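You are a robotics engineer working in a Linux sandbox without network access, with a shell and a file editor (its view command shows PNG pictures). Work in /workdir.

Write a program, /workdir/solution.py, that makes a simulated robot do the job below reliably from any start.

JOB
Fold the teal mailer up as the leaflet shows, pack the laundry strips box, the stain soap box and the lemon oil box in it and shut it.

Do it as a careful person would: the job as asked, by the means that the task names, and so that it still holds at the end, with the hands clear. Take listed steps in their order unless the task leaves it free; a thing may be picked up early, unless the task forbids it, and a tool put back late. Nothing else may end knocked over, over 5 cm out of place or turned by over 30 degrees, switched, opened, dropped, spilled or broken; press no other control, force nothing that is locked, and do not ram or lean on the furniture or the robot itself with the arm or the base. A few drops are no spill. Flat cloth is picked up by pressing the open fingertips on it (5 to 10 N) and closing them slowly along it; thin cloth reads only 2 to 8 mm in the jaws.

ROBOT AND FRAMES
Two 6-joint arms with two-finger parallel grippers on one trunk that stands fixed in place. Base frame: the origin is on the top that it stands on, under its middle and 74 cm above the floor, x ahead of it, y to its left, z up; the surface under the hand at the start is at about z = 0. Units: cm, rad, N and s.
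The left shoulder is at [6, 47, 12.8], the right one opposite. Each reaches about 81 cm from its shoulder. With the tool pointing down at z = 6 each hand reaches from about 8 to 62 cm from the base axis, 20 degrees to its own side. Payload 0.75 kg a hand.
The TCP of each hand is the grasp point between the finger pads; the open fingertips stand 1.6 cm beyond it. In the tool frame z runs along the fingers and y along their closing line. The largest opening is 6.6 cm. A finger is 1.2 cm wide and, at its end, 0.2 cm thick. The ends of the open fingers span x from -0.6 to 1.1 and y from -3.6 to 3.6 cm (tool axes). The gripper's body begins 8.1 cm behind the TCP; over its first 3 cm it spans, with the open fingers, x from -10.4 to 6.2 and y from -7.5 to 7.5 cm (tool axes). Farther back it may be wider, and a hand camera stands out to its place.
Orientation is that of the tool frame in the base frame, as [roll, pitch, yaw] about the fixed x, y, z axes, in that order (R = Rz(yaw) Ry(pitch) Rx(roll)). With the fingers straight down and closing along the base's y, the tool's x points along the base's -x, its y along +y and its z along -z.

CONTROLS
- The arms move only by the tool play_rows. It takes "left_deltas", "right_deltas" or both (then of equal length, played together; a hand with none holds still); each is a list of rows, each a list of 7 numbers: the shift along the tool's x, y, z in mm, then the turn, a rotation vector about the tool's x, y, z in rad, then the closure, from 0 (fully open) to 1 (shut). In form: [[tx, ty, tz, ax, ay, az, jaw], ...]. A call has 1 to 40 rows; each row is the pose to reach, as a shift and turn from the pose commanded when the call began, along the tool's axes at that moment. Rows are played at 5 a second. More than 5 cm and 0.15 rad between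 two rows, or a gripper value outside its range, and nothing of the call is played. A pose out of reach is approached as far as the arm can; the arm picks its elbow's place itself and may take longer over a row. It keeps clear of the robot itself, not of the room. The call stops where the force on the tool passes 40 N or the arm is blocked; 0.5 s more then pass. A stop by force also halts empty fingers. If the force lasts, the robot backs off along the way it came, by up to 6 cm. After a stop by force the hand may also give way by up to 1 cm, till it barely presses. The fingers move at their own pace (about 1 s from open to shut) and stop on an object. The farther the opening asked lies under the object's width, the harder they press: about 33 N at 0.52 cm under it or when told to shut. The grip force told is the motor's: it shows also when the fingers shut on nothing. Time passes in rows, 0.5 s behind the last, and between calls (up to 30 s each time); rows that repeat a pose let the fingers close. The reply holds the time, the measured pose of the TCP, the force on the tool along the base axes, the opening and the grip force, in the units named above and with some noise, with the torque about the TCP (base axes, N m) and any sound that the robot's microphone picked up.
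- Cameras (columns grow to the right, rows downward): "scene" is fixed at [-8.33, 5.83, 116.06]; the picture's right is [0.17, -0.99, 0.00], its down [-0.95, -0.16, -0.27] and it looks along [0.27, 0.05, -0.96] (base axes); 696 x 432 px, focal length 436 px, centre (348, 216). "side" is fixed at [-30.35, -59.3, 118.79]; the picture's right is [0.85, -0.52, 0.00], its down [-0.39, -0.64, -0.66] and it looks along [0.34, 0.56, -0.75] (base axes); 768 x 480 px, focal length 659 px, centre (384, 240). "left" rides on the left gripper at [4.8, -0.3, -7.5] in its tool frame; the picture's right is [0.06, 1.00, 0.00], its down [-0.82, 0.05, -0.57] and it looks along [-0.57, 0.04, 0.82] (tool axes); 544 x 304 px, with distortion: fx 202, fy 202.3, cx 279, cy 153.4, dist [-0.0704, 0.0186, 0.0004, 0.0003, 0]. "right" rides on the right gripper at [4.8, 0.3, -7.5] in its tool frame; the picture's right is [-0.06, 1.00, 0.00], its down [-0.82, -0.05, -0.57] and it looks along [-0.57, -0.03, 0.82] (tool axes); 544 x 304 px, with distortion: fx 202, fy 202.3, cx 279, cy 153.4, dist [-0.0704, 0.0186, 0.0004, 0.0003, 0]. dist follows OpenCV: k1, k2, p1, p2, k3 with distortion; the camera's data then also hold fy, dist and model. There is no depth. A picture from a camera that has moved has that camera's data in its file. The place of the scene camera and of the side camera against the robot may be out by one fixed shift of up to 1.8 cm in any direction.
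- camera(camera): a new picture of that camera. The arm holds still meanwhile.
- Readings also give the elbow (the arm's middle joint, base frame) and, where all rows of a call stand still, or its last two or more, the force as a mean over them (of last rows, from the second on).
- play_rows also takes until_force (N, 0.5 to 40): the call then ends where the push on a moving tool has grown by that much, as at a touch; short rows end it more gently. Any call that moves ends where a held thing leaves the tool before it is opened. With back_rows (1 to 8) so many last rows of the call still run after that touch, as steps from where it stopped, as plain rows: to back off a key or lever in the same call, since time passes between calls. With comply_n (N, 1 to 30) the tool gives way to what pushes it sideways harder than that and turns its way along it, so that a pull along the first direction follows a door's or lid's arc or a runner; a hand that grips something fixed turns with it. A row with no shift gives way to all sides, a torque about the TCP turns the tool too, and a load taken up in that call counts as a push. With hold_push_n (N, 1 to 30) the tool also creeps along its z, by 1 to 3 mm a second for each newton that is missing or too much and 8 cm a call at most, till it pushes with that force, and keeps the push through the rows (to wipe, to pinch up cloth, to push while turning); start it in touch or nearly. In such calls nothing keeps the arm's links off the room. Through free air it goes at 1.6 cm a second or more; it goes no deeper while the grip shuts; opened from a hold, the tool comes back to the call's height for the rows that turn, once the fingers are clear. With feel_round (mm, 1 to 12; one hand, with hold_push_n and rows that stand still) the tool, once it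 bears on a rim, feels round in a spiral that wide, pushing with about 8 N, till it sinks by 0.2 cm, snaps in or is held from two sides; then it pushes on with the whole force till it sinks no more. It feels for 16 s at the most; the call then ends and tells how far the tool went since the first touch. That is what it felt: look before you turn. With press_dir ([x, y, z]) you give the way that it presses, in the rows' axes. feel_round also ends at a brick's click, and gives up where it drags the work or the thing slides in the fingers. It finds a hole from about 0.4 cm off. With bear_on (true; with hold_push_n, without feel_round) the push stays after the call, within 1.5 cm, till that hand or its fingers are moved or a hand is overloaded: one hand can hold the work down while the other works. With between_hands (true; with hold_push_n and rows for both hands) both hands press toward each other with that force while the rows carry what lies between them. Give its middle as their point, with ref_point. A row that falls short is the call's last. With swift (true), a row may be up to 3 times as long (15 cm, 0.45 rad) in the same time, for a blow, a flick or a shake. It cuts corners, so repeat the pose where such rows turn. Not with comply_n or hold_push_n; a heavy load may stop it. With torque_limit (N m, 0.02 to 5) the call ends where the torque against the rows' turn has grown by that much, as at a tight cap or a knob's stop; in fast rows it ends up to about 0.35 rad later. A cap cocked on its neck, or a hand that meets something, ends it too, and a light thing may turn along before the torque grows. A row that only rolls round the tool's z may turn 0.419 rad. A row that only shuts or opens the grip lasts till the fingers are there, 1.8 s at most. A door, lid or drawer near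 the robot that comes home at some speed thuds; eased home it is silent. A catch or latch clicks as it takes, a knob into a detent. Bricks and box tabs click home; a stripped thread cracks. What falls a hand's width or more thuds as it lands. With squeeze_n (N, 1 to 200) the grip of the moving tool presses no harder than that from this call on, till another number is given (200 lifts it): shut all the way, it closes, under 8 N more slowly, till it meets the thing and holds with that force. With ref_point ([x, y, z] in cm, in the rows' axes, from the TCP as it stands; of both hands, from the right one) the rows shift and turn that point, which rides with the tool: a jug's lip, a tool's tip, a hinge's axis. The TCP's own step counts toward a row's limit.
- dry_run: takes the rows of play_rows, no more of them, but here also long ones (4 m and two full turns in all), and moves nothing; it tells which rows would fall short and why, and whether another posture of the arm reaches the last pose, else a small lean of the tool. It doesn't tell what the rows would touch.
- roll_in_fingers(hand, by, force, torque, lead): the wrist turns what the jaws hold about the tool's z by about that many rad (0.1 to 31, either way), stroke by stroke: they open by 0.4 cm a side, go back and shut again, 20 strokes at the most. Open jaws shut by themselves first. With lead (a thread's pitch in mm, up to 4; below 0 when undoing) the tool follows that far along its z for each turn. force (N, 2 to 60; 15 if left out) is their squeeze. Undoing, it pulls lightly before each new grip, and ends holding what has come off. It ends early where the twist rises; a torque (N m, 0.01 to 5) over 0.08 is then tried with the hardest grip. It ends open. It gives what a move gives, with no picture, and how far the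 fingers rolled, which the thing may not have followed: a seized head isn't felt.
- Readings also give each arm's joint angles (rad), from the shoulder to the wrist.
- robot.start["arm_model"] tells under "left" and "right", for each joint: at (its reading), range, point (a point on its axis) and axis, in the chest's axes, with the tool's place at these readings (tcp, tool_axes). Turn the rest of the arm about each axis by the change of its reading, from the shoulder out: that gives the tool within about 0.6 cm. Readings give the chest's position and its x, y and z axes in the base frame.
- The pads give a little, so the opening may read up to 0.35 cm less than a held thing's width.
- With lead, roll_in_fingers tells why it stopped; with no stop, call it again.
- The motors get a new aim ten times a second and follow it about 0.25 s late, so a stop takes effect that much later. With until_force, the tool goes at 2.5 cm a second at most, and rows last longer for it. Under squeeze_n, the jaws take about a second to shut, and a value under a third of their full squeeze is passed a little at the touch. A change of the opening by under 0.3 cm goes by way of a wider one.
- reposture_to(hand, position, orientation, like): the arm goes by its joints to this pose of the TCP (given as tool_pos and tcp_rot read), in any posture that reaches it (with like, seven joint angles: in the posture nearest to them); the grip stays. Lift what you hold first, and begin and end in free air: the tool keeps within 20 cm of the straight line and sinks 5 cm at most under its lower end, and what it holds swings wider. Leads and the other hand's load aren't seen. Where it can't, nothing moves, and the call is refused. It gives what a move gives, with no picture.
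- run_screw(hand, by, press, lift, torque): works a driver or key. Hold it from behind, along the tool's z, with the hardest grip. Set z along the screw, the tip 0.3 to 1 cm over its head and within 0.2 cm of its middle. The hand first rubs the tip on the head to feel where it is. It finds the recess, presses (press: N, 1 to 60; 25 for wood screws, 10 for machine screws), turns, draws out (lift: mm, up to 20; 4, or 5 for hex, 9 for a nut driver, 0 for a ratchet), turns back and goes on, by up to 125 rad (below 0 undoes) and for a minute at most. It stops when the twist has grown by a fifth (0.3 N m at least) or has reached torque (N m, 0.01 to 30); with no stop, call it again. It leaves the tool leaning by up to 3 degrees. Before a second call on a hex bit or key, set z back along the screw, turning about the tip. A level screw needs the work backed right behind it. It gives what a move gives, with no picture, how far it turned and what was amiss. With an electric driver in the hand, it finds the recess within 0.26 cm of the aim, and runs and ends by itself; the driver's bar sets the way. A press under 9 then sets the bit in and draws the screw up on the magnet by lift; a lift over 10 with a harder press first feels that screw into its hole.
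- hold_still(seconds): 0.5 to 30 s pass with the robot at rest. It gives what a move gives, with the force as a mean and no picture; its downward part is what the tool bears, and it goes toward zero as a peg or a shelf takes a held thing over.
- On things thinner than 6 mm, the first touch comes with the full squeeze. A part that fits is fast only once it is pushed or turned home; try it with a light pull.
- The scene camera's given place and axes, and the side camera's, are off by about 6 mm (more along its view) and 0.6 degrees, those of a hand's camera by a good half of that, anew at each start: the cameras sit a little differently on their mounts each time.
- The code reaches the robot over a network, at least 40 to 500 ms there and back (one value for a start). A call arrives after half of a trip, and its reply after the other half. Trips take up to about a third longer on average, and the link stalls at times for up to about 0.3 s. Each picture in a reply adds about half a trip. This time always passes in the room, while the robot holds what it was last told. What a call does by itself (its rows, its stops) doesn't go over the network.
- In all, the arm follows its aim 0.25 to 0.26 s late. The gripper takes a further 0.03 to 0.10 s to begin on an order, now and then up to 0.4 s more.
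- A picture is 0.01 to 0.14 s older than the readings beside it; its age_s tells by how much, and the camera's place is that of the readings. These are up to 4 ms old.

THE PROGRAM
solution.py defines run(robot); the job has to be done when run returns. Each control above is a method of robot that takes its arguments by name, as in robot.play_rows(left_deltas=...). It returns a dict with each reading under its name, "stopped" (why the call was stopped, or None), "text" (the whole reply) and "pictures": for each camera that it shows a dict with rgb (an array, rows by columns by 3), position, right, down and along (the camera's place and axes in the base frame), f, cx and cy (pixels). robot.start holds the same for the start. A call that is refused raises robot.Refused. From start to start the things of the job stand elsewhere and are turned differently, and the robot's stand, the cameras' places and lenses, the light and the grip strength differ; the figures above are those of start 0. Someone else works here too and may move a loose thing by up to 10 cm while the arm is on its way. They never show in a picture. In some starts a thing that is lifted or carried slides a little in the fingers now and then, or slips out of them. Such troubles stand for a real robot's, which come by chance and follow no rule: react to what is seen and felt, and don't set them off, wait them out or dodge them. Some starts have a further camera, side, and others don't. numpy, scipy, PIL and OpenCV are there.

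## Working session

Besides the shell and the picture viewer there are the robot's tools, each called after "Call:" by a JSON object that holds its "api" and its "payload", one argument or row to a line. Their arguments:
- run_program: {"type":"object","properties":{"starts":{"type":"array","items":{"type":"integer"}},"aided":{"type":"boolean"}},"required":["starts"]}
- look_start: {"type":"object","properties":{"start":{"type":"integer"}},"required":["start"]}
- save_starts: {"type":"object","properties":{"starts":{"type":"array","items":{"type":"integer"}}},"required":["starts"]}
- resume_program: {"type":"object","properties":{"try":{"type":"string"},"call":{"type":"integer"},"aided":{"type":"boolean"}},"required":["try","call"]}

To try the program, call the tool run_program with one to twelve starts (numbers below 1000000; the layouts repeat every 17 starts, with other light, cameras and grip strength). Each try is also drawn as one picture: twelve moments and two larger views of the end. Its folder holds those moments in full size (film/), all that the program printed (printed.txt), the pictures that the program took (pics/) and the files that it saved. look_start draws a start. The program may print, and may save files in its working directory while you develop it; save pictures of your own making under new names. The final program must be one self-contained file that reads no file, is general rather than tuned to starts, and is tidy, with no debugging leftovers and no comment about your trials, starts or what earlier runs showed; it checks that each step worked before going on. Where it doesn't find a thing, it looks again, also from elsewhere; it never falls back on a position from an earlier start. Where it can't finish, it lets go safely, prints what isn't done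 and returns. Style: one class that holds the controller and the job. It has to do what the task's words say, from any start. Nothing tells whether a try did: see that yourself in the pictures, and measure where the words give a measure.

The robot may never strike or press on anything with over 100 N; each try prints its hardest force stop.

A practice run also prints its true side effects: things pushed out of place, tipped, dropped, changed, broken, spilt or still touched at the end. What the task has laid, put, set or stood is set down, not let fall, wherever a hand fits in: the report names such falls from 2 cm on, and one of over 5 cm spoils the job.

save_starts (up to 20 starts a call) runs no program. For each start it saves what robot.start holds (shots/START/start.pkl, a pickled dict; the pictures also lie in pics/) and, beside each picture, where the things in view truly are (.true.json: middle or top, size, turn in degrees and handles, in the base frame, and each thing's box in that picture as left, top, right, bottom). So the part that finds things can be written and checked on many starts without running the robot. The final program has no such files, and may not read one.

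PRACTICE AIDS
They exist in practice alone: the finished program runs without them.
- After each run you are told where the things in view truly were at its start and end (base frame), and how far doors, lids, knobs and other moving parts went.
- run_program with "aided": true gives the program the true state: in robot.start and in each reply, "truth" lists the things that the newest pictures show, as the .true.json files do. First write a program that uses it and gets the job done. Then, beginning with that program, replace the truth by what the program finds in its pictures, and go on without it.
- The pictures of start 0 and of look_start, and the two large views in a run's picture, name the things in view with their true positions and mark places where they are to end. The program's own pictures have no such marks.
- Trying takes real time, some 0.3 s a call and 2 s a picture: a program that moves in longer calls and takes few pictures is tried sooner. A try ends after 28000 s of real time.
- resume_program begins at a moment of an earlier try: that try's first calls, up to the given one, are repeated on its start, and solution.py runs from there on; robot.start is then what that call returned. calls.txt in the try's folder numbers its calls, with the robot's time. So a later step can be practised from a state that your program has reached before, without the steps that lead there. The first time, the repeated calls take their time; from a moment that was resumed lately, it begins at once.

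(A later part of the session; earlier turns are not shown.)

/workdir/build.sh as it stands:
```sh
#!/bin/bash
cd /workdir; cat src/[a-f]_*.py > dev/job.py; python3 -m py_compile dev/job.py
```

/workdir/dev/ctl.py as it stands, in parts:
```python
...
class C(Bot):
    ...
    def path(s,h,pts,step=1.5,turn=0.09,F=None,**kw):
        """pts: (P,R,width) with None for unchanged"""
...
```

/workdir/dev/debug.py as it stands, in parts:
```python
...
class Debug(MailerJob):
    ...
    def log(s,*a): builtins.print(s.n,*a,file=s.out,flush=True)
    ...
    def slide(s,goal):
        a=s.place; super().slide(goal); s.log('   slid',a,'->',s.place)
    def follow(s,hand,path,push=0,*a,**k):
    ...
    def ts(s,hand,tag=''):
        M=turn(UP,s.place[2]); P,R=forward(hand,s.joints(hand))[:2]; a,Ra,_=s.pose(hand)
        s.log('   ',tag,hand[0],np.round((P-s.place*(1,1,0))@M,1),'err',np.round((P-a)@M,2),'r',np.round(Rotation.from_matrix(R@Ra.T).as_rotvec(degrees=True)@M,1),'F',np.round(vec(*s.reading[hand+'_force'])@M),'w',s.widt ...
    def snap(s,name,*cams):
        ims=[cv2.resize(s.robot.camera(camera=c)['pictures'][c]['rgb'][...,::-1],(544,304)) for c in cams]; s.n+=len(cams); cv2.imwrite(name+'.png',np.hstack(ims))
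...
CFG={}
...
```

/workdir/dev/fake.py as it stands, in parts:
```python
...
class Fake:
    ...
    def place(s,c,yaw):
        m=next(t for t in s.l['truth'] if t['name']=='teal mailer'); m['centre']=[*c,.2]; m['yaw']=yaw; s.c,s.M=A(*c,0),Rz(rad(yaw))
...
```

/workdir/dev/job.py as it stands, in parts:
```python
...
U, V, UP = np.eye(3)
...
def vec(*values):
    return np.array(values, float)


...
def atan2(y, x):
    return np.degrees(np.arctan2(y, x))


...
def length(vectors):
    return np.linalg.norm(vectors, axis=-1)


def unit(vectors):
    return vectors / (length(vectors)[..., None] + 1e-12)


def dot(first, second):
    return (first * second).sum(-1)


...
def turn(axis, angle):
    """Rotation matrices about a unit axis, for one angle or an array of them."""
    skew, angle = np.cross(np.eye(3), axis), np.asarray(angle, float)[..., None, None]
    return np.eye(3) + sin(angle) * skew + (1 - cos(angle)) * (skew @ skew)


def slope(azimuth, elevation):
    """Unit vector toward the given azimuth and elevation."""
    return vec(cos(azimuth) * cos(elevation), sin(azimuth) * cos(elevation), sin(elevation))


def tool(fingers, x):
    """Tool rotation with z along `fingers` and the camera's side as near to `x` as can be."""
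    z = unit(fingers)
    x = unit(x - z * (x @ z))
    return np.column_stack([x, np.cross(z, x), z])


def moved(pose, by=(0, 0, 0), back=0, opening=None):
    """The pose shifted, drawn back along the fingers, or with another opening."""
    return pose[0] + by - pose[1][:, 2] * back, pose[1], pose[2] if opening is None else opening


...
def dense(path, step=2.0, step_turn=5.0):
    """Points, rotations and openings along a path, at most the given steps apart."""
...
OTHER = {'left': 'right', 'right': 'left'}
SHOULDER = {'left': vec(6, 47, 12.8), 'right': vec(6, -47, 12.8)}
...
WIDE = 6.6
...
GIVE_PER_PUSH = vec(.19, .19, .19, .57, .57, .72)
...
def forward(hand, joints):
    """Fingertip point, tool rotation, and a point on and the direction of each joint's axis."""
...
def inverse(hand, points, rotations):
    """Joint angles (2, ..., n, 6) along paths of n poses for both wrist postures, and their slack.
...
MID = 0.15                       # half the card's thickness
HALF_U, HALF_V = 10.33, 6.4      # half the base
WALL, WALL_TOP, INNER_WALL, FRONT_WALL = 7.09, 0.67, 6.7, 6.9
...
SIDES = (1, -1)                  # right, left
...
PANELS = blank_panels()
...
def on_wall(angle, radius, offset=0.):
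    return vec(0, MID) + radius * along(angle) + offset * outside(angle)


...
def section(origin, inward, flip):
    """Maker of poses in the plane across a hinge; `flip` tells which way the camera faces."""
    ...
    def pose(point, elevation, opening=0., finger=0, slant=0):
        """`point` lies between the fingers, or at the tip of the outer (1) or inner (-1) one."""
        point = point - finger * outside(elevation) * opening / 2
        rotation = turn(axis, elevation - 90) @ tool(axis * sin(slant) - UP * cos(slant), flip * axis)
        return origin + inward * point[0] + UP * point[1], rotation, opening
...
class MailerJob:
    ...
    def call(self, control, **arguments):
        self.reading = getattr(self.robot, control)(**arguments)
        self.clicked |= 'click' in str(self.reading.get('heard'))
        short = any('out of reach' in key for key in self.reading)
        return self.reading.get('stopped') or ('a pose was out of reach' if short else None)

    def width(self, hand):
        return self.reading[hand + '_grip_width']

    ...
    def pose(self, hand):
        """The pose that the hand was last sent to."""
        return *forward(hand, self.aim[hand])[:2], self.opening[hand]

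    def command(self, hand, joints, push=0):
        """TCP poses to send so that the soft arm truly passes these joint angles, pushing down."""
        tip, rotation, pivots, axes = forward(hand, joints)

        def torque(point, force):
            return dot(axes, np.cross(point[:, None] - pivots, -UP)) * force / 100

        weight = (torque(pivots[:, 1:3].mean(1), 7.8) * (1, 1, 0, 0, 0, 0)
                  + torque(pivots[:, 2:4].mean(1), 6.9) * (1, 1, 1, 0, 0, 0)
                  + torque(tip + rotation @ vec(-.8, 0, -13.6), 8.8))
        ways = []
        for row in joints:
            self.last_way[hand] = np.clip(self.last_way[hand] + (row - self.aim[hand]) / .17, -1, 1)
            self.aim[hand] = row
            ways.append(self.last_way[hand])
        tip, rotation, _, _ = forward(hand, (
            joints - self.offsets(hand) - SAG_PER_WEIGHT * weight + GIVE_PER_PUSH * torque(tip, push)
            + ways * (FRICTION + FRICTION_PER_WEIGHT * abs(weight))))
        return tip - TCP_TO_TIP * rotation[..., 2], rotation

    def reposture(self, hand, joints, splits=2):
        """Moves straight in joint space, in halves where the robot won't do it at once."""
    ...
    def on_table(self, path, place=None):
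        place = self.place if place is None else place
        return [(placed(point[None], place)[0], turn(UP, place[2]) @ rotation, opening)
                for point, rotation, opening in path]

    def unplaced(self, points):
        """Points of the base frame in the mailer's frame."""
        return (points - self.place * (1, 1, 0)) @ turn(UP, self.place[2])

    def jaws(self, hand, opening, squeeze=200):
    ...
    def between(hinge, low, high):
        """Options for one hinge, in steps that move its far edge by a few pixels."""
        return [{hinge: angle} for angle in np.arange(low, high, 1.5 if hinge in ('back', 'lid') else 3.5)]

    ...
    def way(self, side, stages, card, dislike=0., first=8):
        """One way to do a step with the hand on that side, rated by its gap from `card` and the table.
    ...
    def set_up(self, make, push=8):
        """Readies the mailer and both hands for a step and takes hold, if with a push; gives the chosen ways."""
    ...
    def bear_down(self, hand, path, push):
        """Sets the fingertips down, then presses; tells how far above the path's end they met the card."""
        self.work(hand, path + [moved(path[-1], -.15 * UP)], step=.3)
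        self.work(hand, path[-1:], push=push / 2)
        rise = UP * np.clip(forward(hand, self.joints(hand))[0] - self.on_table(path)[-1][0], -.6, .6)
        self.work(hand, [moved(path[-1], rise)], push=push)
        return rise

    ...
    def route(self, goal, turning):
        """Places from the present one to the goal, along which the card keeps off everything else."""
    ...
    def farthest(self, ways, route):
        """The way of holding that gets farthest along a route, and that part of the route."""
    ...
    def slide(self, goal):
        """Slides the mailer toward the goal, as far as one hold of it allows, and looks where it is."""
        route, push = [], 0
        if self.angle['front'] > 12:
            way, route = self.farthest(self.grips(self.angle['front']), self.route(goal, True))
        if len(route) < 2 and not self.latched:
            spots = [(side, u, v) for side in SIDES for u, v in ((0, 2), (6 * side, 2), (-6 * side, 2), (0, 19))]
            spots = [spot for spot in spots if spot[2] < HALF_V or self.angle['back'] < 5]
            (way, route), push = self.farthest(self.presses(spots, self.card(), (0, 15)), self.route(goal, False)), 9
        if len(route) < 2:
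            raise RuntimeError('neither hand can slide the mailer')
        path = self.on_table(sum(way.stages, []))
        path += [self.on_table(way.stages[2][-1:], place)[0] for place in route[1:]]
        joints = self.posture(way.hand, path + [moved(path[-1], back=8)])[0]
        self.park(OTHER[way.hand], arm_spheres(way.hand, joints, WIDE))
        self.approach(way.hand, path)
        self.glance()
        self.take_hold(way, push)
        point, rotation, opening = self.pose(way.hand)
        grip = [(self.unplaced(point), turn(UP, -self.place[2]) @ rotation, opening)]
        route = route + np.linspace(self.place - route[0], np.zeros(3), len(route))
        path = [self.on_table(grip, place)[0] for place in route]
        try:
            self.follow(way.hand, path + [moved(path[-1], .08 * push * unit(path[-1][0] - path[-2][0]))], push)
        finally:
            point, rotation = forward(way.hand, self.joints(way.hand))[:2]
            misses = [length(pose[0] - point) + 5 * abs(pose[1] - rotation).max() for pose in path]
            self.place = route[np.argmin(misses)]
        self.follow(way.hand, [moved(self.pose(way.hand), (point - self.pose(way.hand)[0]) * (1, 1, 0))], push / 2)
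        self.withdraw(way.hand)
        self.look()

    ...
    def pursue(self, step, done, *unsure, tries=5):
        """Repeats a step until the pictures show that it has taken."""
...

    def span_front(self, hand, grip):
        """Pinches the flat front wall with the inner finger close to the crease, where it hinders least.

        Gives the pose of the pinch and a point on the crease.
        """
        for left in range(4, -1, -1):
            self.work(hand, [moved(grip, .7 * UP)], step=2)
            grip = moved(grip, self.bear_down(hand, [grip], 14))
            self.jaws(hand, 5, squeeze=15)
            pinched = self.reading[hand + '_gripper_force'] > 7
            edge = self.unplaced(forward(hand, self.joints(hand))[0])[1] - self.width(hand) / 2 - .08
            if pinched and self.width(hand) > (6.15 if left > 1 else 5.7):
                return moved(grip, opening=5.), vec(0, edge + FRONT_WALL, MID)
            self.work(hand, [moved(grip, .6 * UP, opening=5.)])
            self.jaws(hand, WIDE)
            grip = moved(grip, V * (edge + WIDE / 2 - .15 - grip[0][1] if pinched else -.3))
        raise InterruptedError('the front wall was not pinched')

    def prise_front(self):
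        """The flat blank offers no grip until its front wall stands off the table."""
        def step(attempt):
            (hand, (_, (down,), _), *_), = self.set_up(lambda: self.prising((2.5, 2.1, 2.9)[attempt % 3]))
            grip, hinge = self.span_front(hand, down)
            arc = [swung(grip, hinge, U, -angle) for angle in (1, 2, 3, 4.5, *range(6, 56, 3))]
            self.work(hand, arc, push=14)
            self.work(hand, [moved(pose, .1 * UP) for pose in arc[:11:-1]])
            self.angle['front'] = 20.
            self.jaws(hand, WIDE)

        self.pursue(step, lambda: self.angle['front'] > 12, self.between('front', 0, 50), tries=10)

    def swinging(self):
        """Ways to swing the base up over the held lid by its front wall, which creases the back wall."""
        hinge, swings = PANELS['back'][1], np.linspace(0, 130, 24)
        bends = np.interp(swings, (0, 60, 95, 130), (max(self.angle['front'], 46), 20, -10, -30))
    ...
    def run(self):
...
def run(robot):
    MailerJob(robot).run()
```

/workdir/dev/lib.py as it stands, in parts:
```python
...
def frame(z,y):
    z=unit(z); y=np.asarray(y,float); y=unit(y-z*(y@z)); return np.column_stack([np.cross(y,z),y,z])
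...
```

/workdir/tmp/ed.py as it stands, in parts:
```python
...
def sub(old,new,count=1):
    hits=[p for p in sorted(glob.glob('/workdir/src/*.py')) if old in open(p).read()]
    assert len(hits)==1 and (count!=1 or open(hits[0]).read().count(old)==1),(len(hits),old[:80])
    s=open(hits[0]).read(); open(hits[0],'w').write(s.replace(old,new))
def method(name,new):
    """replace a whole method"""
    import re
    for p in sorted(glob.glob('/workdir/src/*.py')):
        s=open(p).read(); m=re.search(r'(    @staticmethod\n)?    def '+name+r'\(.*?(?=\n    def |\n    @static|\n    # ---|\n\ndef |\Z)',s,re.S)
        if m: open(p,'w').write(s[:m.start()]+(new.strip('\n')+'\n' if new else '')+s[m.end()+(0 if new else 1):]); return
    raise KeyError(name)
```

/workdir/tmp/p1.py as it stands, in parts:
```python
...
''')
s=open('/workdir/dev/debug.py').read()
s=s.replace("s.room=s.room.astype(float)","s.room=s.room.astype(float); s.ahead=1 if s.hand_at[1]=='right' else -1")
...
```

View /workdir/runs/073_start3/film.png

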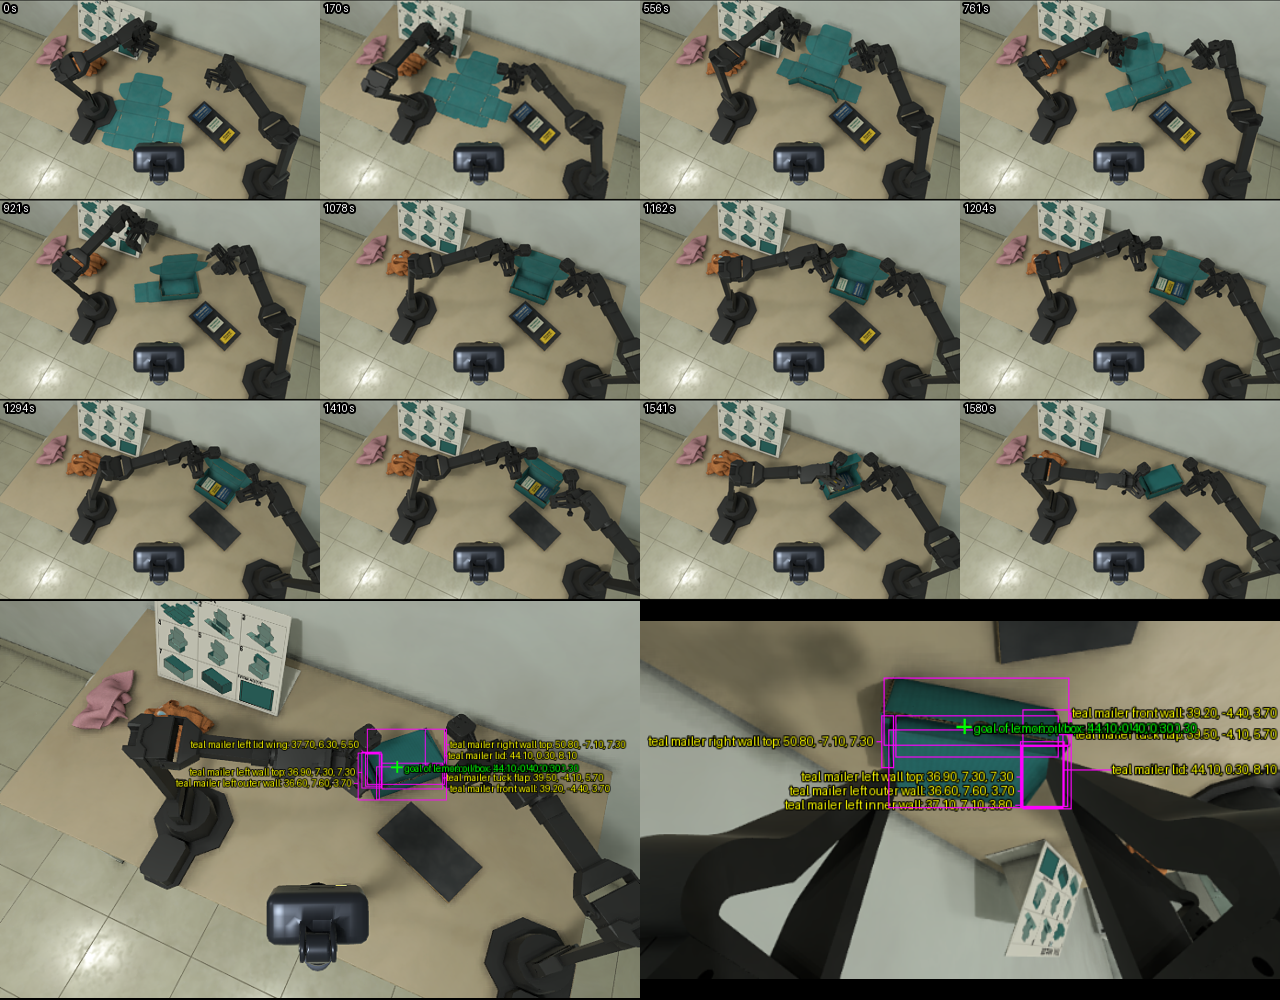

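```bash
cd /workdir; cat > tmp/gain.py <<'E'
import sys; sys.path.insert(0,'/workdir/dev')
from job import *
np.set_printoptions(precision=3,suppress=True,linewidth=150)
for r in (18,22,28,35,45):
    out=[]
    for lean in (-15,0,15,25,35):
        p=SHOULDER['left']*(1,1,0)+(r,0,.3); R=tool(-slope(0,90-lean),-U)
        q,s=inverse('left',p[None],R[None]); tip,_,pv,ax=forward('left',q[0,0]); J=np.cross(ax,tip-pv)
        C=(J.T*GIVE_PER_PUSH*np.pi/180/100)@J
        out.append(f"{lean}: k={1/max(C[2,2]-.55*C[0,2],1e-3):4.0f} ({1/C[2,2]:.0f}) s{s.max():.0f}")
    print(r,' | '.join(out))
E
python tmp/gain.py; cat tmp/ed.py; for s in 9 11 12 4 8 16; do echo == $s; grep -E "slid|plan|calib" runs/073_start$s/log.txt | head -8 | cut -c1-140; done
```

```text
18 -15: k= 138 (26) s-9 | 0: k= 205 (39) s2 | 15: k=  85 (47) s13 | 25: k=  49 (44) s20 | 35: k=  33 (36) s27
22 -15: k= 101 (24) s-1 | 0: k= 109 (33) s10 | 15: k=  61 (37) s21 | 25: k=  40 (35) s28 | 35: k=  29 (30) s35
28 -15: k=  55 (20) s11 | 0: k=  54 (24) s22 | 15: k=  39 (26) s33 | 25: k=  29 (25) s40 | 35: k=  23 (22) s39
35 -15: k=  31 (15) s16 | 0: k=  30 (17) s36 | 15: k=  25 (18) s46 | 25: k=  21 (17) s39 | 35: k=  17 (16) s30
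45 -15: k=  16 (10) s24 | 0: k=  16 (11) s40 | 15: k=  14 (12) s29 | 25: k=  13 (11) s21 | 35: k=  12 (11) s11
import glob
def sub(old,new,count=1):
    hits=[p for p in sorted(glob.glob('/workdir/src/*.py')) if old in open(p).read()]
    assert len(hits)==1 and (count!=1 or open(hits[0]).read().count(old)==1),(len(hits),old[:80])
    s=open(hits[0]).read(); open(hits[0],'w').write(s.replace(old,new))
def method(name,new):
    """replace a whole method"""
    import re
    for p in sorted(glob.glob('/workdir/src/*.py')):
        s=open(p).read(); m=re.search(r'(    @staticmethod\n)?    def '+name+r'\(.*?(?=\n    def |\n    @static|\n    # ---|\n\ndef |\Z)',s,re.S)
        if m: open(p,'w').write(s[:m.start()]+(new.strip('\n')+'\n' if new else '')+s[m.end()+(0 if new else 1):]); return
    raise KeyError(name)
== 9
26 calib 1324 0.31 6.9,20.9,-84 off -0.3,0.1,-1 
26   plan [ 23.5  12.5 -84. ] c1.0 left#4/8 m1.9 r1.3
44   plan [ 23.5   12.5  -83.68] c1.0 left#6/8 m1.9 r1.9
44   plan [ 23.5   12.5  -83.68] c1.0 left#6/8 m1.9 r1.9
65   plan [ 23.5   12.5  -83.51] c1.0 left#6/8 m1.9 r1.9
65   plan [ 23.5   12.5  -83.51] c1.0 left#6/8 m1.9 r1.9
83   plan [ 23.5  12.5 -83.5] c1.0 left#4/8 m1.9 r1.1
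83   plan [ 23.5  12.5 -83.5] c1.0 left#6/8 m1.9 r1.9
== 11
21 calib 1368 0.32 4.9,18.7,-84 off 0.0,0.1,-1 
21   plan [ 36.     2.5  -84.42] c0.9 left#6/8 m1.9 r1.2
40   plan [ 36.     2.5  -82.87] c0.9 left#6/8 m1.9 r1.2
40   plan [ 36.     2.5  -82.87] c0.9 left#6/8 m1.9 r1.2
59   plan stay c-0.1 left#4/8 m1.9 r-0.1
87 calib 1843 0.32 12.6,15.1,-83 off 0.1,0.1,-0 
90   plan [ 36.     2.5  -82.95] c0.9 left#6/8 m1.9 r1.2
109   plan [ 36.     2.5  -82.75] c0.9 left#6/8 m1.8 r1.2
== 12
27 calib 1117 0.25 1.4,24.2,-72 off -0.6,0.4,-0 
27   plan [ 23.5   10.   -71.92] c1.0 left#4/8 m1.9 r1.0
46   plan [ 23.5   10.   -71.91] c1.0 left#4/8 m1.9 r1.0
46   plan [ 23.5   10.   -71.91] c1.0 left#4/8 m1.9 r1.0
66   plan [ 23.5   10.   -69.76] c1.0 left#6/8 m1.9 r1.1
66   plan [ 23.5   10.   -69.76] c1.0 left#6/8 m1.9 r1.1
85   plan [ 23.5   10.   -69.54] c1.0 left#6/8 m1.9 r1.1
85   plan [ 23.5   10.   -69.54] c1.0 left#6/8 m1.9 r1.1
== 4
21 calib 1481 0.26 10.1,23.1,-63 off -0.1,0.0,-1 
21   plan [ 36.    12.5  -63.44] c0.4 left#4/8 m1.9 r0.8
40   plan [ 36.    12.5  -63.22] c0.4 left#4/8 m1.9 r0.8
40   plan [ 36.    12.5  -63.22] c0.4 left#4/8 m1.9 r0.8
59   plan [ 36.    12.5  -63.09] c0.4 left#4/8 m1.9 r0.6
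59   plan [ 36.    12.5  -63.09] c0.4 left#4/8 m1.9 r0.6
80   plan [ 36.    12.5  -62.96] c0.4 left#4/8 m1.9 r0.6
80   plan [ 36.    12.5  -62.96] c0.4 left#4/8 m1.9 r0.6
== 8
25 calib 1290 0.21 8.6,25.8,-60 off -0.1,0.0,-1 
25   plan [ 28.5   15.   -60.03] c1.0 left#6/8 m1.9 r1.9
44   plan [ 28.5   15.   -59.78] c1.0 left#4/8 m1.9 r1.9
44   plan [ 28.5   15.   -59.78] c1.0 left#4/8 m1.9 r1.9
63   plan [ 28.5   15.   -59.79] c1.0 left#4/8 m1.9 r1.9
63   plan [ 28.5   15.   -59.79] c1.0 left#4/8 m1.9 r1.9
82   plan [ 28.5   15.   -59.63] c1.0 left#4/8 m1.9 r1.9
82   plan [ 28.5   15.   -59.63] c1.0 left#4/8 m1.9 r1.9
== 16
24 calib 1212 0.24 0.3,24.7,-75 off -0.4,0.2,1 
24   plan [ 28.5   15.   -75.15] c1.0 left#6/8 m1.9 r1.9
46   plan [ 28.5   15.   -75.11] c1.0 left#6/8 m1.9 r1.9
46   plan [ 28.5   15.   -75.11] c1.0 left#6/8 m1.9 r1.9
68   plan [ 28.5  15.  -75. ] c1.0 left#4/8 m1.9 r1.9
68   plan [ 28.5  15.  -75. ] c1.0 left#4/8 m1.9 r1.9
88   plan [ 28.5  15.  -74.9] c1.0 left#4/8 m1.9 r1.9
88   plan [ 28.5  15.  -74.9] c1.0 left#4/8 m1.9 r1.9
```

```bash
cd /workdir; cp dev/job.py tmp/job_073.py; cat > tmp/p.py <<'E'
from ed import *
sub('''    def command(self, hand, joints, push=0):
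        """TCP poses to send so that the soft arm truly passes these joint angles, pushing down."""
        tip, rotation, pivots, axes = forward(hand, joints)

        def torque(point, force):
            return dot(axes, np.cross(point[:, None] - pivots, -UP)) * force / 100

        weight = (torque(pivots[:, 1:3].mean(1), 7.8) * (1, 1, 0, 0, 0, 0)
                  + torque(pivots[:, 2:4].mean(1), 6.9) * (1, 1, 1, 0, 0, 0)
                  + torque(tip + rotation @ vec(-.8, 0, -13.6), 8.8))''',
'''    def command(self, hand, joints, forces=0 * UP):
        """TCP poses to send so that the soft arm truly passes these joint angles, exerting these forces."""
        tip, rotation, pivots, axes = forward(hand, joints)

        def torque(point, force):
            return dot(axes, np.cross(point[:, None] - pivots, force[..., None, :])) / 100

        weight = (torque(pivots[:, 1:3].mean(1), -7.8 * UP) * (1, 1, 0, 0, 0, 0)
                  + torque(pivots[:, 2:4].mean(1), -6.9 * UP) * (1, 1, 1, 0, 0, 0)
                  + torque(tip + rotation @ vec(-.8, 0, -13.6), -8.8 * UP))''')
sub("GIVE_PER_PUSH * torque(tip, push)","GIVE_PER_PUSH * torque(tip, forces)")
method('follow','''
    def follow(self, hand, path, push=0, step=1.5, fragile=False, thrust=0 * UP):
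        """Runs a path of the base frame, pressing down with `push` newtons where it touches.

        `thrust` is a further force for each pose. Card that slips from the fingers is no reason to
        stop, unless the load is `fragile`.
        """
        self.watching.pop(hand, None)
        efforts = np.c_[[pose[2] for pose in path], np.broadcast_to(thrust - push * UP, (len(path), 3))]
        poses = [(*self.pose(hand)[:2], np.r_[self.opening[hand], efforts[0, 1:]]),
                 *((*pose[:2], effort) for pose, effort in zip(path, efforts))]
        points, rotations, efforts = (part[1:] for part in dense(poses, step, 4.5))
        openings, forces = efforts[:, 0], efforts[:, 1:]
        joints = min(inverse(hand, points, rotations)[0], key=lambda way: length(way[0] - self.aim[hand]))
        commands = zip(*self.command(hand, joints, forces), np.c_[openings, np.arange(len(joints))])
        commands = dense([(*self.sent[hand], vec(self.opening[hand], 0)), *commands], 4.5, 8)
        for first in range(1, len(commands[0]), 40):
            (origin, axes), (shifts, turns, jaws) = self.sent[hand], (part[first:first + 40] for part in commands)
            deltas = np.c_[(shifts - origin) @ axes * 10, Rotation.from_matrix(axes.T @ turns).as_rotvec(),
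                           np.clip(1 - jaws[:, 0] / WIDE, 0, 1)]
            stopped = self.call('play_rows', **{hand + '_deltas': deltas.tolist()})
            self.sent[hand], self.opening[hand] = (shifts[-1], turns[-1]), jaws[-1, 0]
            if stopped:
                row = re.search(r'row (\\d+)', stopped)
                self.opening[hand], reached = jaws[min(int(row.group(1)), len(jaws)) - 1 if row else -1]
                if fragile or 'left the tool' not in stopped or OTHER[hand] + ' hand' in stopped:
                    raise InterruptedError(stopped)
                self.reposture(hand, self.joints(hand))
                rest = slice(int(reached), None)
                self.follow(hand, list(zip(points, rotations, openings))[rest], 0, step, thrust=forces[rest])
                return
''')
method('work','''
    def work(self, hand, path, thrust=0 * UP, **manner):
        """Runs a path of the mailer's frame."""
        self.follow(hand, self.on_table(path), thrust=thrust @ turn(UP, -self.place[2]), **manner)
''')
method('presses','''
    def presses(self, spots, shape, trailing=None):
        """Ways to press on flat card with the shut fingertips; `spots` holds (side, u, v).

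        Fingers that drag the card lean toward the azimuth `trailing`, or friction wedges the soft arm.
        """
        ways, card = [], cKDTree(shape[shape[:, 2] > 1.2])
        for (side, u, v), lean, roll in product(spots, (0, 15, 30, 45), range(0, 360, 45)):
            azimuths = 90 - side * vec(90, 40, 140) if trailing is None else [trailing]
            for azimuth in azimuths[:3 if lean else 1]:
                touch = vec(u, v, 2 * MID), tool(-slope(azimuth, 90 - lean), slope(roll, 0)), 0.
                ways.append(self.way(side, [[moved(touch, UP, back=10)], [moved(touch, UP)], [touch]], card,
                                     lean / 400 if trailing is None else abs(lean - 32) / 40, 2))
        return sorted(ways, key=lambda way: way.dislike - min(way.margin, 1))[:150]
''')
sub('''            (way, route), push = self.farthest(self.presses(spots, self.card(), (0, 15)), self.route(goal, False)), 9''',
'''            heading = atan2(*self.unplaced(goal)[1::-1])
            (way, route), push = self.farthest(self.presses(spots, self.card(), heading), self.route(goal, False)), 9''')
sub('''            self.follow(way.hand, path + [moved(path[-1], .08 * push * unit(path[-1][0] - path[-2][0]))], push)
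''','''            friction = .5 * push * unit(np.gradient([pose[0] for pose in path], axis=0))
            self.follow(way.hand, path, push, thrust=friction)
''')
method('prising','''
    def prising(self):
        """Ways to push against the edge of the flat front wall with one fingertip and so to tip it up."""
        card, ways = self.card(), []
        tree = cKDTree(card)
        for side, flip, lean, slant in product(SIDES, SIDES, (58, 70), (0, 15, -15)):
            at = partial(section(vec(side * 2.2, -HALF_V, 0), V, flip), opening=3., finger=1, slant=side * slant)
            down = at(vec(-FRONT_WALL - .5, 0), lean)
            arc = [at(on_wall(angle, FRONT_WALL), lean + .6 * angle) for angle in (0, 1.5, *range(3, 58, 3))]
            ways.append(self.way(side, [[moved(down, 9 * UP)], [down], arc], tree, abs(slant) / 100 + lean / 100 - .58))
        return ways, self.presses([(side, 0, 2.5) for side in SIDES], card), card
''')
method('span_front','')
method('prise_front','''
    def prise_front(self):
        """The flat blank offers no grip until its front wall stands off the table."""
        def step(attempt):
            (hand, (_, (down,), arc), *_), _ = self.set_up(self.prising, 20)
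            self.work(hand, [moved(down, .7 * UP)], step=2)
            down = moved(down, self.bear_down(hand, [down], 4))
            radial = unit(np.array([PANELS['front'][1] - pose[0] for pose in arc]) * (0, 1, 1))
            self.work(hand, [moved(down, .8 * V)], push=4, thrust=2 * V, step=.2)
            self.work(hand, [moved(down, .5 * V)], push=4, thrust=9 * V)
            self.work(hand, arc, thrust=9 * radial)
            self.work(hand, [moved(arc[-1], -2 * radial[-1])], step=.5)
            self.angle['front'] = 20.

        self.pursue(step, lambda: self.angle['front'] > 12, self.between('front', 0, 50), tries=8)
''')
E
cd tmp && python p.py && cd .. && ./build.sh; grep -n "def section" -A12 src/a_base.py; cat dev/sham.py | head -60; cat tmp/shamsum.py
```

```text
319:def section(origin, inward, flip):
320-    """Maker of poses in the plane across a hinge; `flip` tells which way the camera faces."""
321-    axis = np.cross(UP, inward)
322-
323-    def pose(point, elevation, opening=0., finger=0, slant=0):
324-        """`point` lies between the fingers, or at the tip of the outer (1) or inner (-1) one."""
325-        point = point - finger * outside(elevation) * opening / 2
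326-        rotation = turn(axis, elevation - 90) @ tool(axis * sin(slant) - UP * cos(slant), flip * axis)
327-        return origin + inward * point[0] + UP * point[1], rotation, opening
328-    return pose
329-
330-
331-# ------------------------------------------------------------------------ the boxes and the room
"""kinematics-only run of the job: no pictures, every step takes"""
import sys; sys.path.insert(0,'/workdir/dev')
from debug import *
class Robot:
    class Refused(Exception): pass
    def __init__(s,i):
        s.start=pickle.load(open(f'/workdir/shots/{i}/start.pkl','rb')); s.truth=json.load(open(f'/workdir/shots/{i}/pics/000_scene.true.json'))['things']
        s.l={k:v for k,v in s.start.items() if k!='pictures'}; s.l['truth']=s.truth; s.p={}; s.held=.2; s.low=99
    def camera(s,camera): return dict(pictures=s.start['pictures'],truth=s.truth)
    def set(s,h,p,R,like):
        s.p[h]=p,R; q,sl=inverse(h,(p+1.6*R[:,2])[None],R[None]); like=np.degrees(np.delete(like,2))*JOINT_SIGN[h]; k=np.argmin(length(q[:,0]-like))
        if sl[k,0]<-3 or abs(q[k,0]-like).max()>35: s.job.log('  !! slack',h,sl[k,0].round(),q[k,0].round(),like.round())
        s.l[h+'_joint angles']=np.insert(np.radians(q[k,0]*JOINT_SIGN[h]),2,0)
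    def reposture_to(s,hand,position,orientation,like): s.set(hand,vec(*position),Rotation.from_euler('xyz',orientation).as_matrix(),like); return dict(s.l)
    def play_rows(s,squeeze_n=None,**k):
        for h in HANDS:
            if h+'_deltas' in k:
                p,R=s.p[h]; D=np.array(k[h+'_deltas']); d=np.diff(np.r_[np.zeros((1,7)),D],axis=0)
                if length(d[:,:3]).max()>50 or length(d[:,3:6]).max()>.15 and (Rotation.from_rotvec(D[1:,3:6])*Rotation.from_rotvec(D[:-1,3:6]).inv()).magnitude().max(initial=length(D[0,3:6]))>.15: s.job.log('  !! rows too long')
                for r in D: s.set(h,p+R@r[:3]/10,R@Rotation.from_rotvec(r[3:6]).as_matrix(),s.l[h+'_joint angles'])
                s.l[h+'_grip_width']=max(6.6*(1-r[6]),s.held if squeeze_n==20 or s.l[h+'_grip_width']==s.held else .2); s.l[h+'_grip_width']=6.25 if squeeze_n==15 else s.l[h+'_grip_width']; s.l[h+'_gripper_force']=16; s.l['heard']='click' if squeeze_n==8 else None
        return dict(s.l)
class Sham(Debug):
    def track(s,views,unsure=()): s.n+=0
    def shoot(s,camera):
        if s.room is None: return super().shoot(camera)
        s.n+=1; return dict(camera=camera)
    def fit(s,views,*a,learn=False,**k): return (999,.1) if learn else MailerJob.fit(s,views,*a,**k)
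    def locate(s,*a):
        if s.room is None: return super().locate(*a)
    def note_bare_table(s,views):
        if s.room is None: super().note_bare_table(views)
    def map_room(s,trusted=True):
        if s.room is None:
            super().map_room(False); cells=ROOM_CORNER+CELL*np.stack(np.indices(ROOM_CELLS),-1); sg=1 if s.place[1]>0 else -1
            solid=((6+sg*(cells[...,0]-6)<-8)|(6+sg*(cells[...,0]-6)>64))&(cells[...,2]<3)
            for t in s.robot.truth:
                if 'mailer' not in t['name'] and 'size' in t: solid|=(abs((cells-t['centre'])@turn(UP,t.get('yaw',0)))[...,:2]<vec(*t['size'][:2])/2+.6).all(-1)&(cells[...,2]<t['foot_top_z'][1]+1)
            solid|=length(cells[...,:2])<3.5
            for x,y,r in FEET: solid|=(length(cells[...,:2]-(x,y))<r)&(cells[...,2]<7)
            s.room=CELL*(ndimage.distance_transform_edt(~solid)-ndimage.distance_transform_edt(solid)+solid-.5)
    def find_box(s,name,views,centre,span,step,floors):
        if span==2 or span==3 and len(floors)==1: return vec(*centre[:2],s.place[2]+90,2),1
        t=s.T[name+' box']; s.robot.held=t['size'][1]-.15; return vec(*t['centre'][:2],t['yaw'],t['foot_top_z'][1]),1
if __name__=='__main__':
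    i=int(sys.argv[1]); os.makedirs(f'/workdir/tmp/sham{i}',exist_ok=True); os.chdir(f'/workdir/tmp/sham{i}')
    r=Robot(i); b=r.job=Sham(r)
    if len(sys.argv)>2:
        b.load(sys.argv[2]); CFG['first']=int(sys.argv[2][-6:-4])
        for h in HANDS: b.reposture(h,b.aim[h])
    try: b.run()
    except Exception: b.log(traceback.format_exc()[-1200:])
    b.log(f'cpu {time.process_time()-b.t0:.0f}')
import re,sys
for i in range(17):
    L=open(f'/workdir/tmp/sham{i}/log.txt').read().split('\n'); out=[]
    for l in L:
        if '==' in l: out.append(' |'+l.split()[2]+':')
        elif 'slid' in l: out.append('>'+','.join(str(int(float(x))) for x in re.findall(r'-?[\d.]+',l.split('->')[1])))
        elif 'plan stay' in l:
            c=float(l.split()[3][1:])
            if c<.75: out.append(f'({c})')
        elif 'tight' in l: out.append('T'+l.split()[-1])
        elif '!!' in l: out.append('!')
        elif 'Stop' in l or 'Error' in l or 'afresh' in l: out.append(l[:70])
    print(i,re.sub(r' \|\d+:(?= \||$)','',''.join(out)),L[-2])
```

```bash
cd /workdir; python - <<'E'
s=open('dev/debug.py').read()
s=s.replace("""'w',s.width(hand),'g',s.reading[hand+'_gripper_force'])
    def snap""","""'w',s.width(hand),'g',s.reading[hand+'_gripper_force'],'F=',s.T.get('teal mailer front wall',{}).get('now'),s.T.get('teal mailer',{}).get('centre'),s.T.get('teal mailer',{}).get('yaw'))
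    def snap""")
s=s.replace("s.log('   slid',a,'->',s.place)","s.log('   slid',a,'->',s.place,'for',goal)")
open('dev/debug.py','w').write(s)
s=open('dev/sham.py').read()
s=s.replace("    try: b.run()","    CFG['last']=int(os.environ.get('LAST',99))\n    try: b.run()")
open('dev/sham.py','w').write(s)
s=open('tmp/shamsum.py').read()
s=s.replace("l.split('->')[1]","l.split('->')[1].split('for')[0]")
open('tmp/shamsum.py','w').write(s)
E
time (seq 0 16 | LAST=2 OMP_NUM_THREADS=1 xargs -P 2 -n 1 python dev/sham.py); python tmp/shamsum.py; grep -h "plan stay" tmp/sham*/log.txt | head -40
```

```text
0  |0:T-7.1T-7.4>27,14,-60(0.7)(0.7) |1:(0.7) |2:>27,16,-81>26,20,-105 182 cpu 39
1  |0:T-7.4>-17,-17,87(0.4)(0.4) |1:(0.4) |2:>-19,-7,90(0.4) 176 cpu 29
2  |0:>26,12,-110 |2:>23,20,-105 155 cpu 31
3  |0:20 Stopped, since the hands have no room for it. Not done: find the bl 20 cpu 4
4  |0:>28,17,-63(0.6)(0.6) |1:(0.6)!! |2:>23,20,-105(0.7) 158 cpu 29
5  |0:>26,20,-89 |2:>23,20,-105 156 cpu 30
6  |0:>21,20,-95(0.6)(0.6) |1:(0.6) |2:(0.6) 146 cpu 19
7  |0:!T-4.2>23,15,-103 142 cpu 21
8  |0:>28,15,-60 |2:!!>24,18,-96(0.6) 163 cpu 32
9  |0:>26,15,-84 |2:>23,20,-105 162 cpu 34
10  |0:>23,15,-108 140 cpu 20
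11  |0:T-5.1T-1.4>30,5,-84(0.6)(0.6) |1:(0.6) |2:>23,15,-105(0.6) 166 cpu 31
12  |0:T-1.4T-7.4T-2.4T-1.1>21,6,-71>28,0,-71 |2:>27,3,-76>21,10,-90 207 cpu 47
13  |0:>28,12,-81 |2:>24,18,-101 153 cpu 35
14  |0:>23,25,-110(0.2)(0.2) |1:(0.2) |2:(0.4) 138 cpu 19
15  |0:T-1.6T-2.6>26,17,-87 |2:>23,20,-105 163 cpu 33
16  |0:T-1.2T-3.9>28,15,-72 |2:>23,19,-102 166 cpu 33
47   plan stay c0.7 right#7/24 m2.7 r0.7 left#41/150 m1.6 r1.3
52   plan stay c0.7 right#7/24 m2.7 r0.7 left#59/150 m1.6 r1.6
78   plan stay c0.7 right#7/24 m2.7 r0.7 left#59/150 m1.6 r1.6
150   plan stay c0.9 left#40/80 m2.4 r1.1 right#87/150 m1.1 r1.1
52   plan stay c0.4 right#12/24 m2.8 r1.5 left#121/150 m1.2 r1.2
57   plan stay c0.4 right#12/24 m2.8 r1.5 left#121/150 m1.2 r1.2
92   plan stay c0.4 right#12/24 m2.8 r1.5 left#127/150 m1.2 r1.2
143   plan stay c0.4 right#71/80 m2.2 r0.6 left#127/150 m0.4 r0.4
41   plan stay c0.9 left#12/24 m2.8 r0.9 right#79/150 m1.4 r1.4
46   plan stay c0.9 left#12/24 m2.8 r0.9 right#79/150 m1.4 r1.4
75   plan stay c0.9 left#12/24 m2.8 r0.9 right#79/150 m1.4 r1.4
107   plan stay c0.9 left#50/80 m2.4 r0.9 right#38/150 m1.2 r0.9
50   plan stay c0.6 left#13/24 m2.7 r0.9 right#31/150 m1.6 r1.6
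55   plan stay c0.6 left#13/24 m2.7 r0.9 right#31/150 m1.6 r1.6
81   plan stay c0.6 left#13/24 m2.7 r0.9 right#31/150 m1.6 r1.6
134   plan stay c0.6 left#50/80 m2.4 r1.1 right#48/150 m1.4 r1.4
74   plan stay c1.0 right#9/24 m3.2 r1.3 left#107/150 m1.4 r1.4
79   plan stay c1.0 right#9/24 m3.2 r1.3 left#107/150 m1.4 r1.4
105   plan stay c1.0 right#9/24 m3.2 r1.3 left#107/150 m1.4 r1.4
177   plan stay c1.0 left#71/80 m2.2 r1.2 right#52/150 m1.4 r1.3
40   plan stay c1.0 left#12/24 m2.8 r1.3 right#79/150 m1.4 r1.3
45   plan stay c1.0 left#12/24 m2.8 r1.3 right#79/150 m1.4 r1.3
72   plan stay c1.0 left#12/24 m2.8 r1.3 right#79/150 m1.4 r1.3
123   plan stay c0.9 left#40/80 m2.4 r1.4 right#89/150 m1.2 r1.2
40   plan stay c0.2 left#14/24 m2.7 r0.2 right#121/150 m1.2 r0.4
45   plan stay c0.2 left#14/24 m2.7 r0.2 right#121/150 m1.2 r0.4
72   plan stay c0.2 left#14/24 m2.7 r0.2 right#130/150 m1.2 r0.4
104   plan stay c0.4 left#43/80 m2.3 r0.9 right#87/150 m1.1 r1.0
48   plan stay c1.0 left#12/24 m2.8 r1.6 right#121/150 m1.2 r1.2
53   plan stay c1.0 left#12/24 m2.8 r1.6 right#118/150 m1.2 r1.2
79   plan stay c1.0 left#12/24 m2.8 r1.6 right#130/150 m1.2 r1.2
129   plan stay c1.0 left#40/80 m2.4 r1.2 right#93/150 m1.2 r1.2
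46   plan stay c1.0 left#12/24 m2.8 r1.2 right#118/150 m1.2 r1.0
51   plan stay c1.0 left#12/24 m2.8 r1.2 right#127/150 m1.2 r1.0
80   plan stay c1.0 left#12/24 m2.8 r1.2 right#121/150 m1.2 r1.0
134   plan stay c0.9 left#40/80 m2.4 r1.4 right#93/150 m1.2 r1.2
41   plan stay c1.0 left#12/24 m2.8 r1.2 right#79/150 m1.4 r1.4
46   plan stay c1.0 left#12/24 m2.8 r1.2 right#79/150 m1.4 r1.4
72   plan stay c1.0 left#12/24 m2.8 r1.2 right#83/150 m1.4 r1.2
123   plan stay c1.0 left#40/80 m2.4 r1.2 right#91/150 m1.2 r1.2
real	4m13.189s
user	7m41.904s
sys	0m29.433s
```

```bash
cd /workdir; echo '{"last":1,"verbose":1}' > dev/cfg.json
```

```text
(no output)
```

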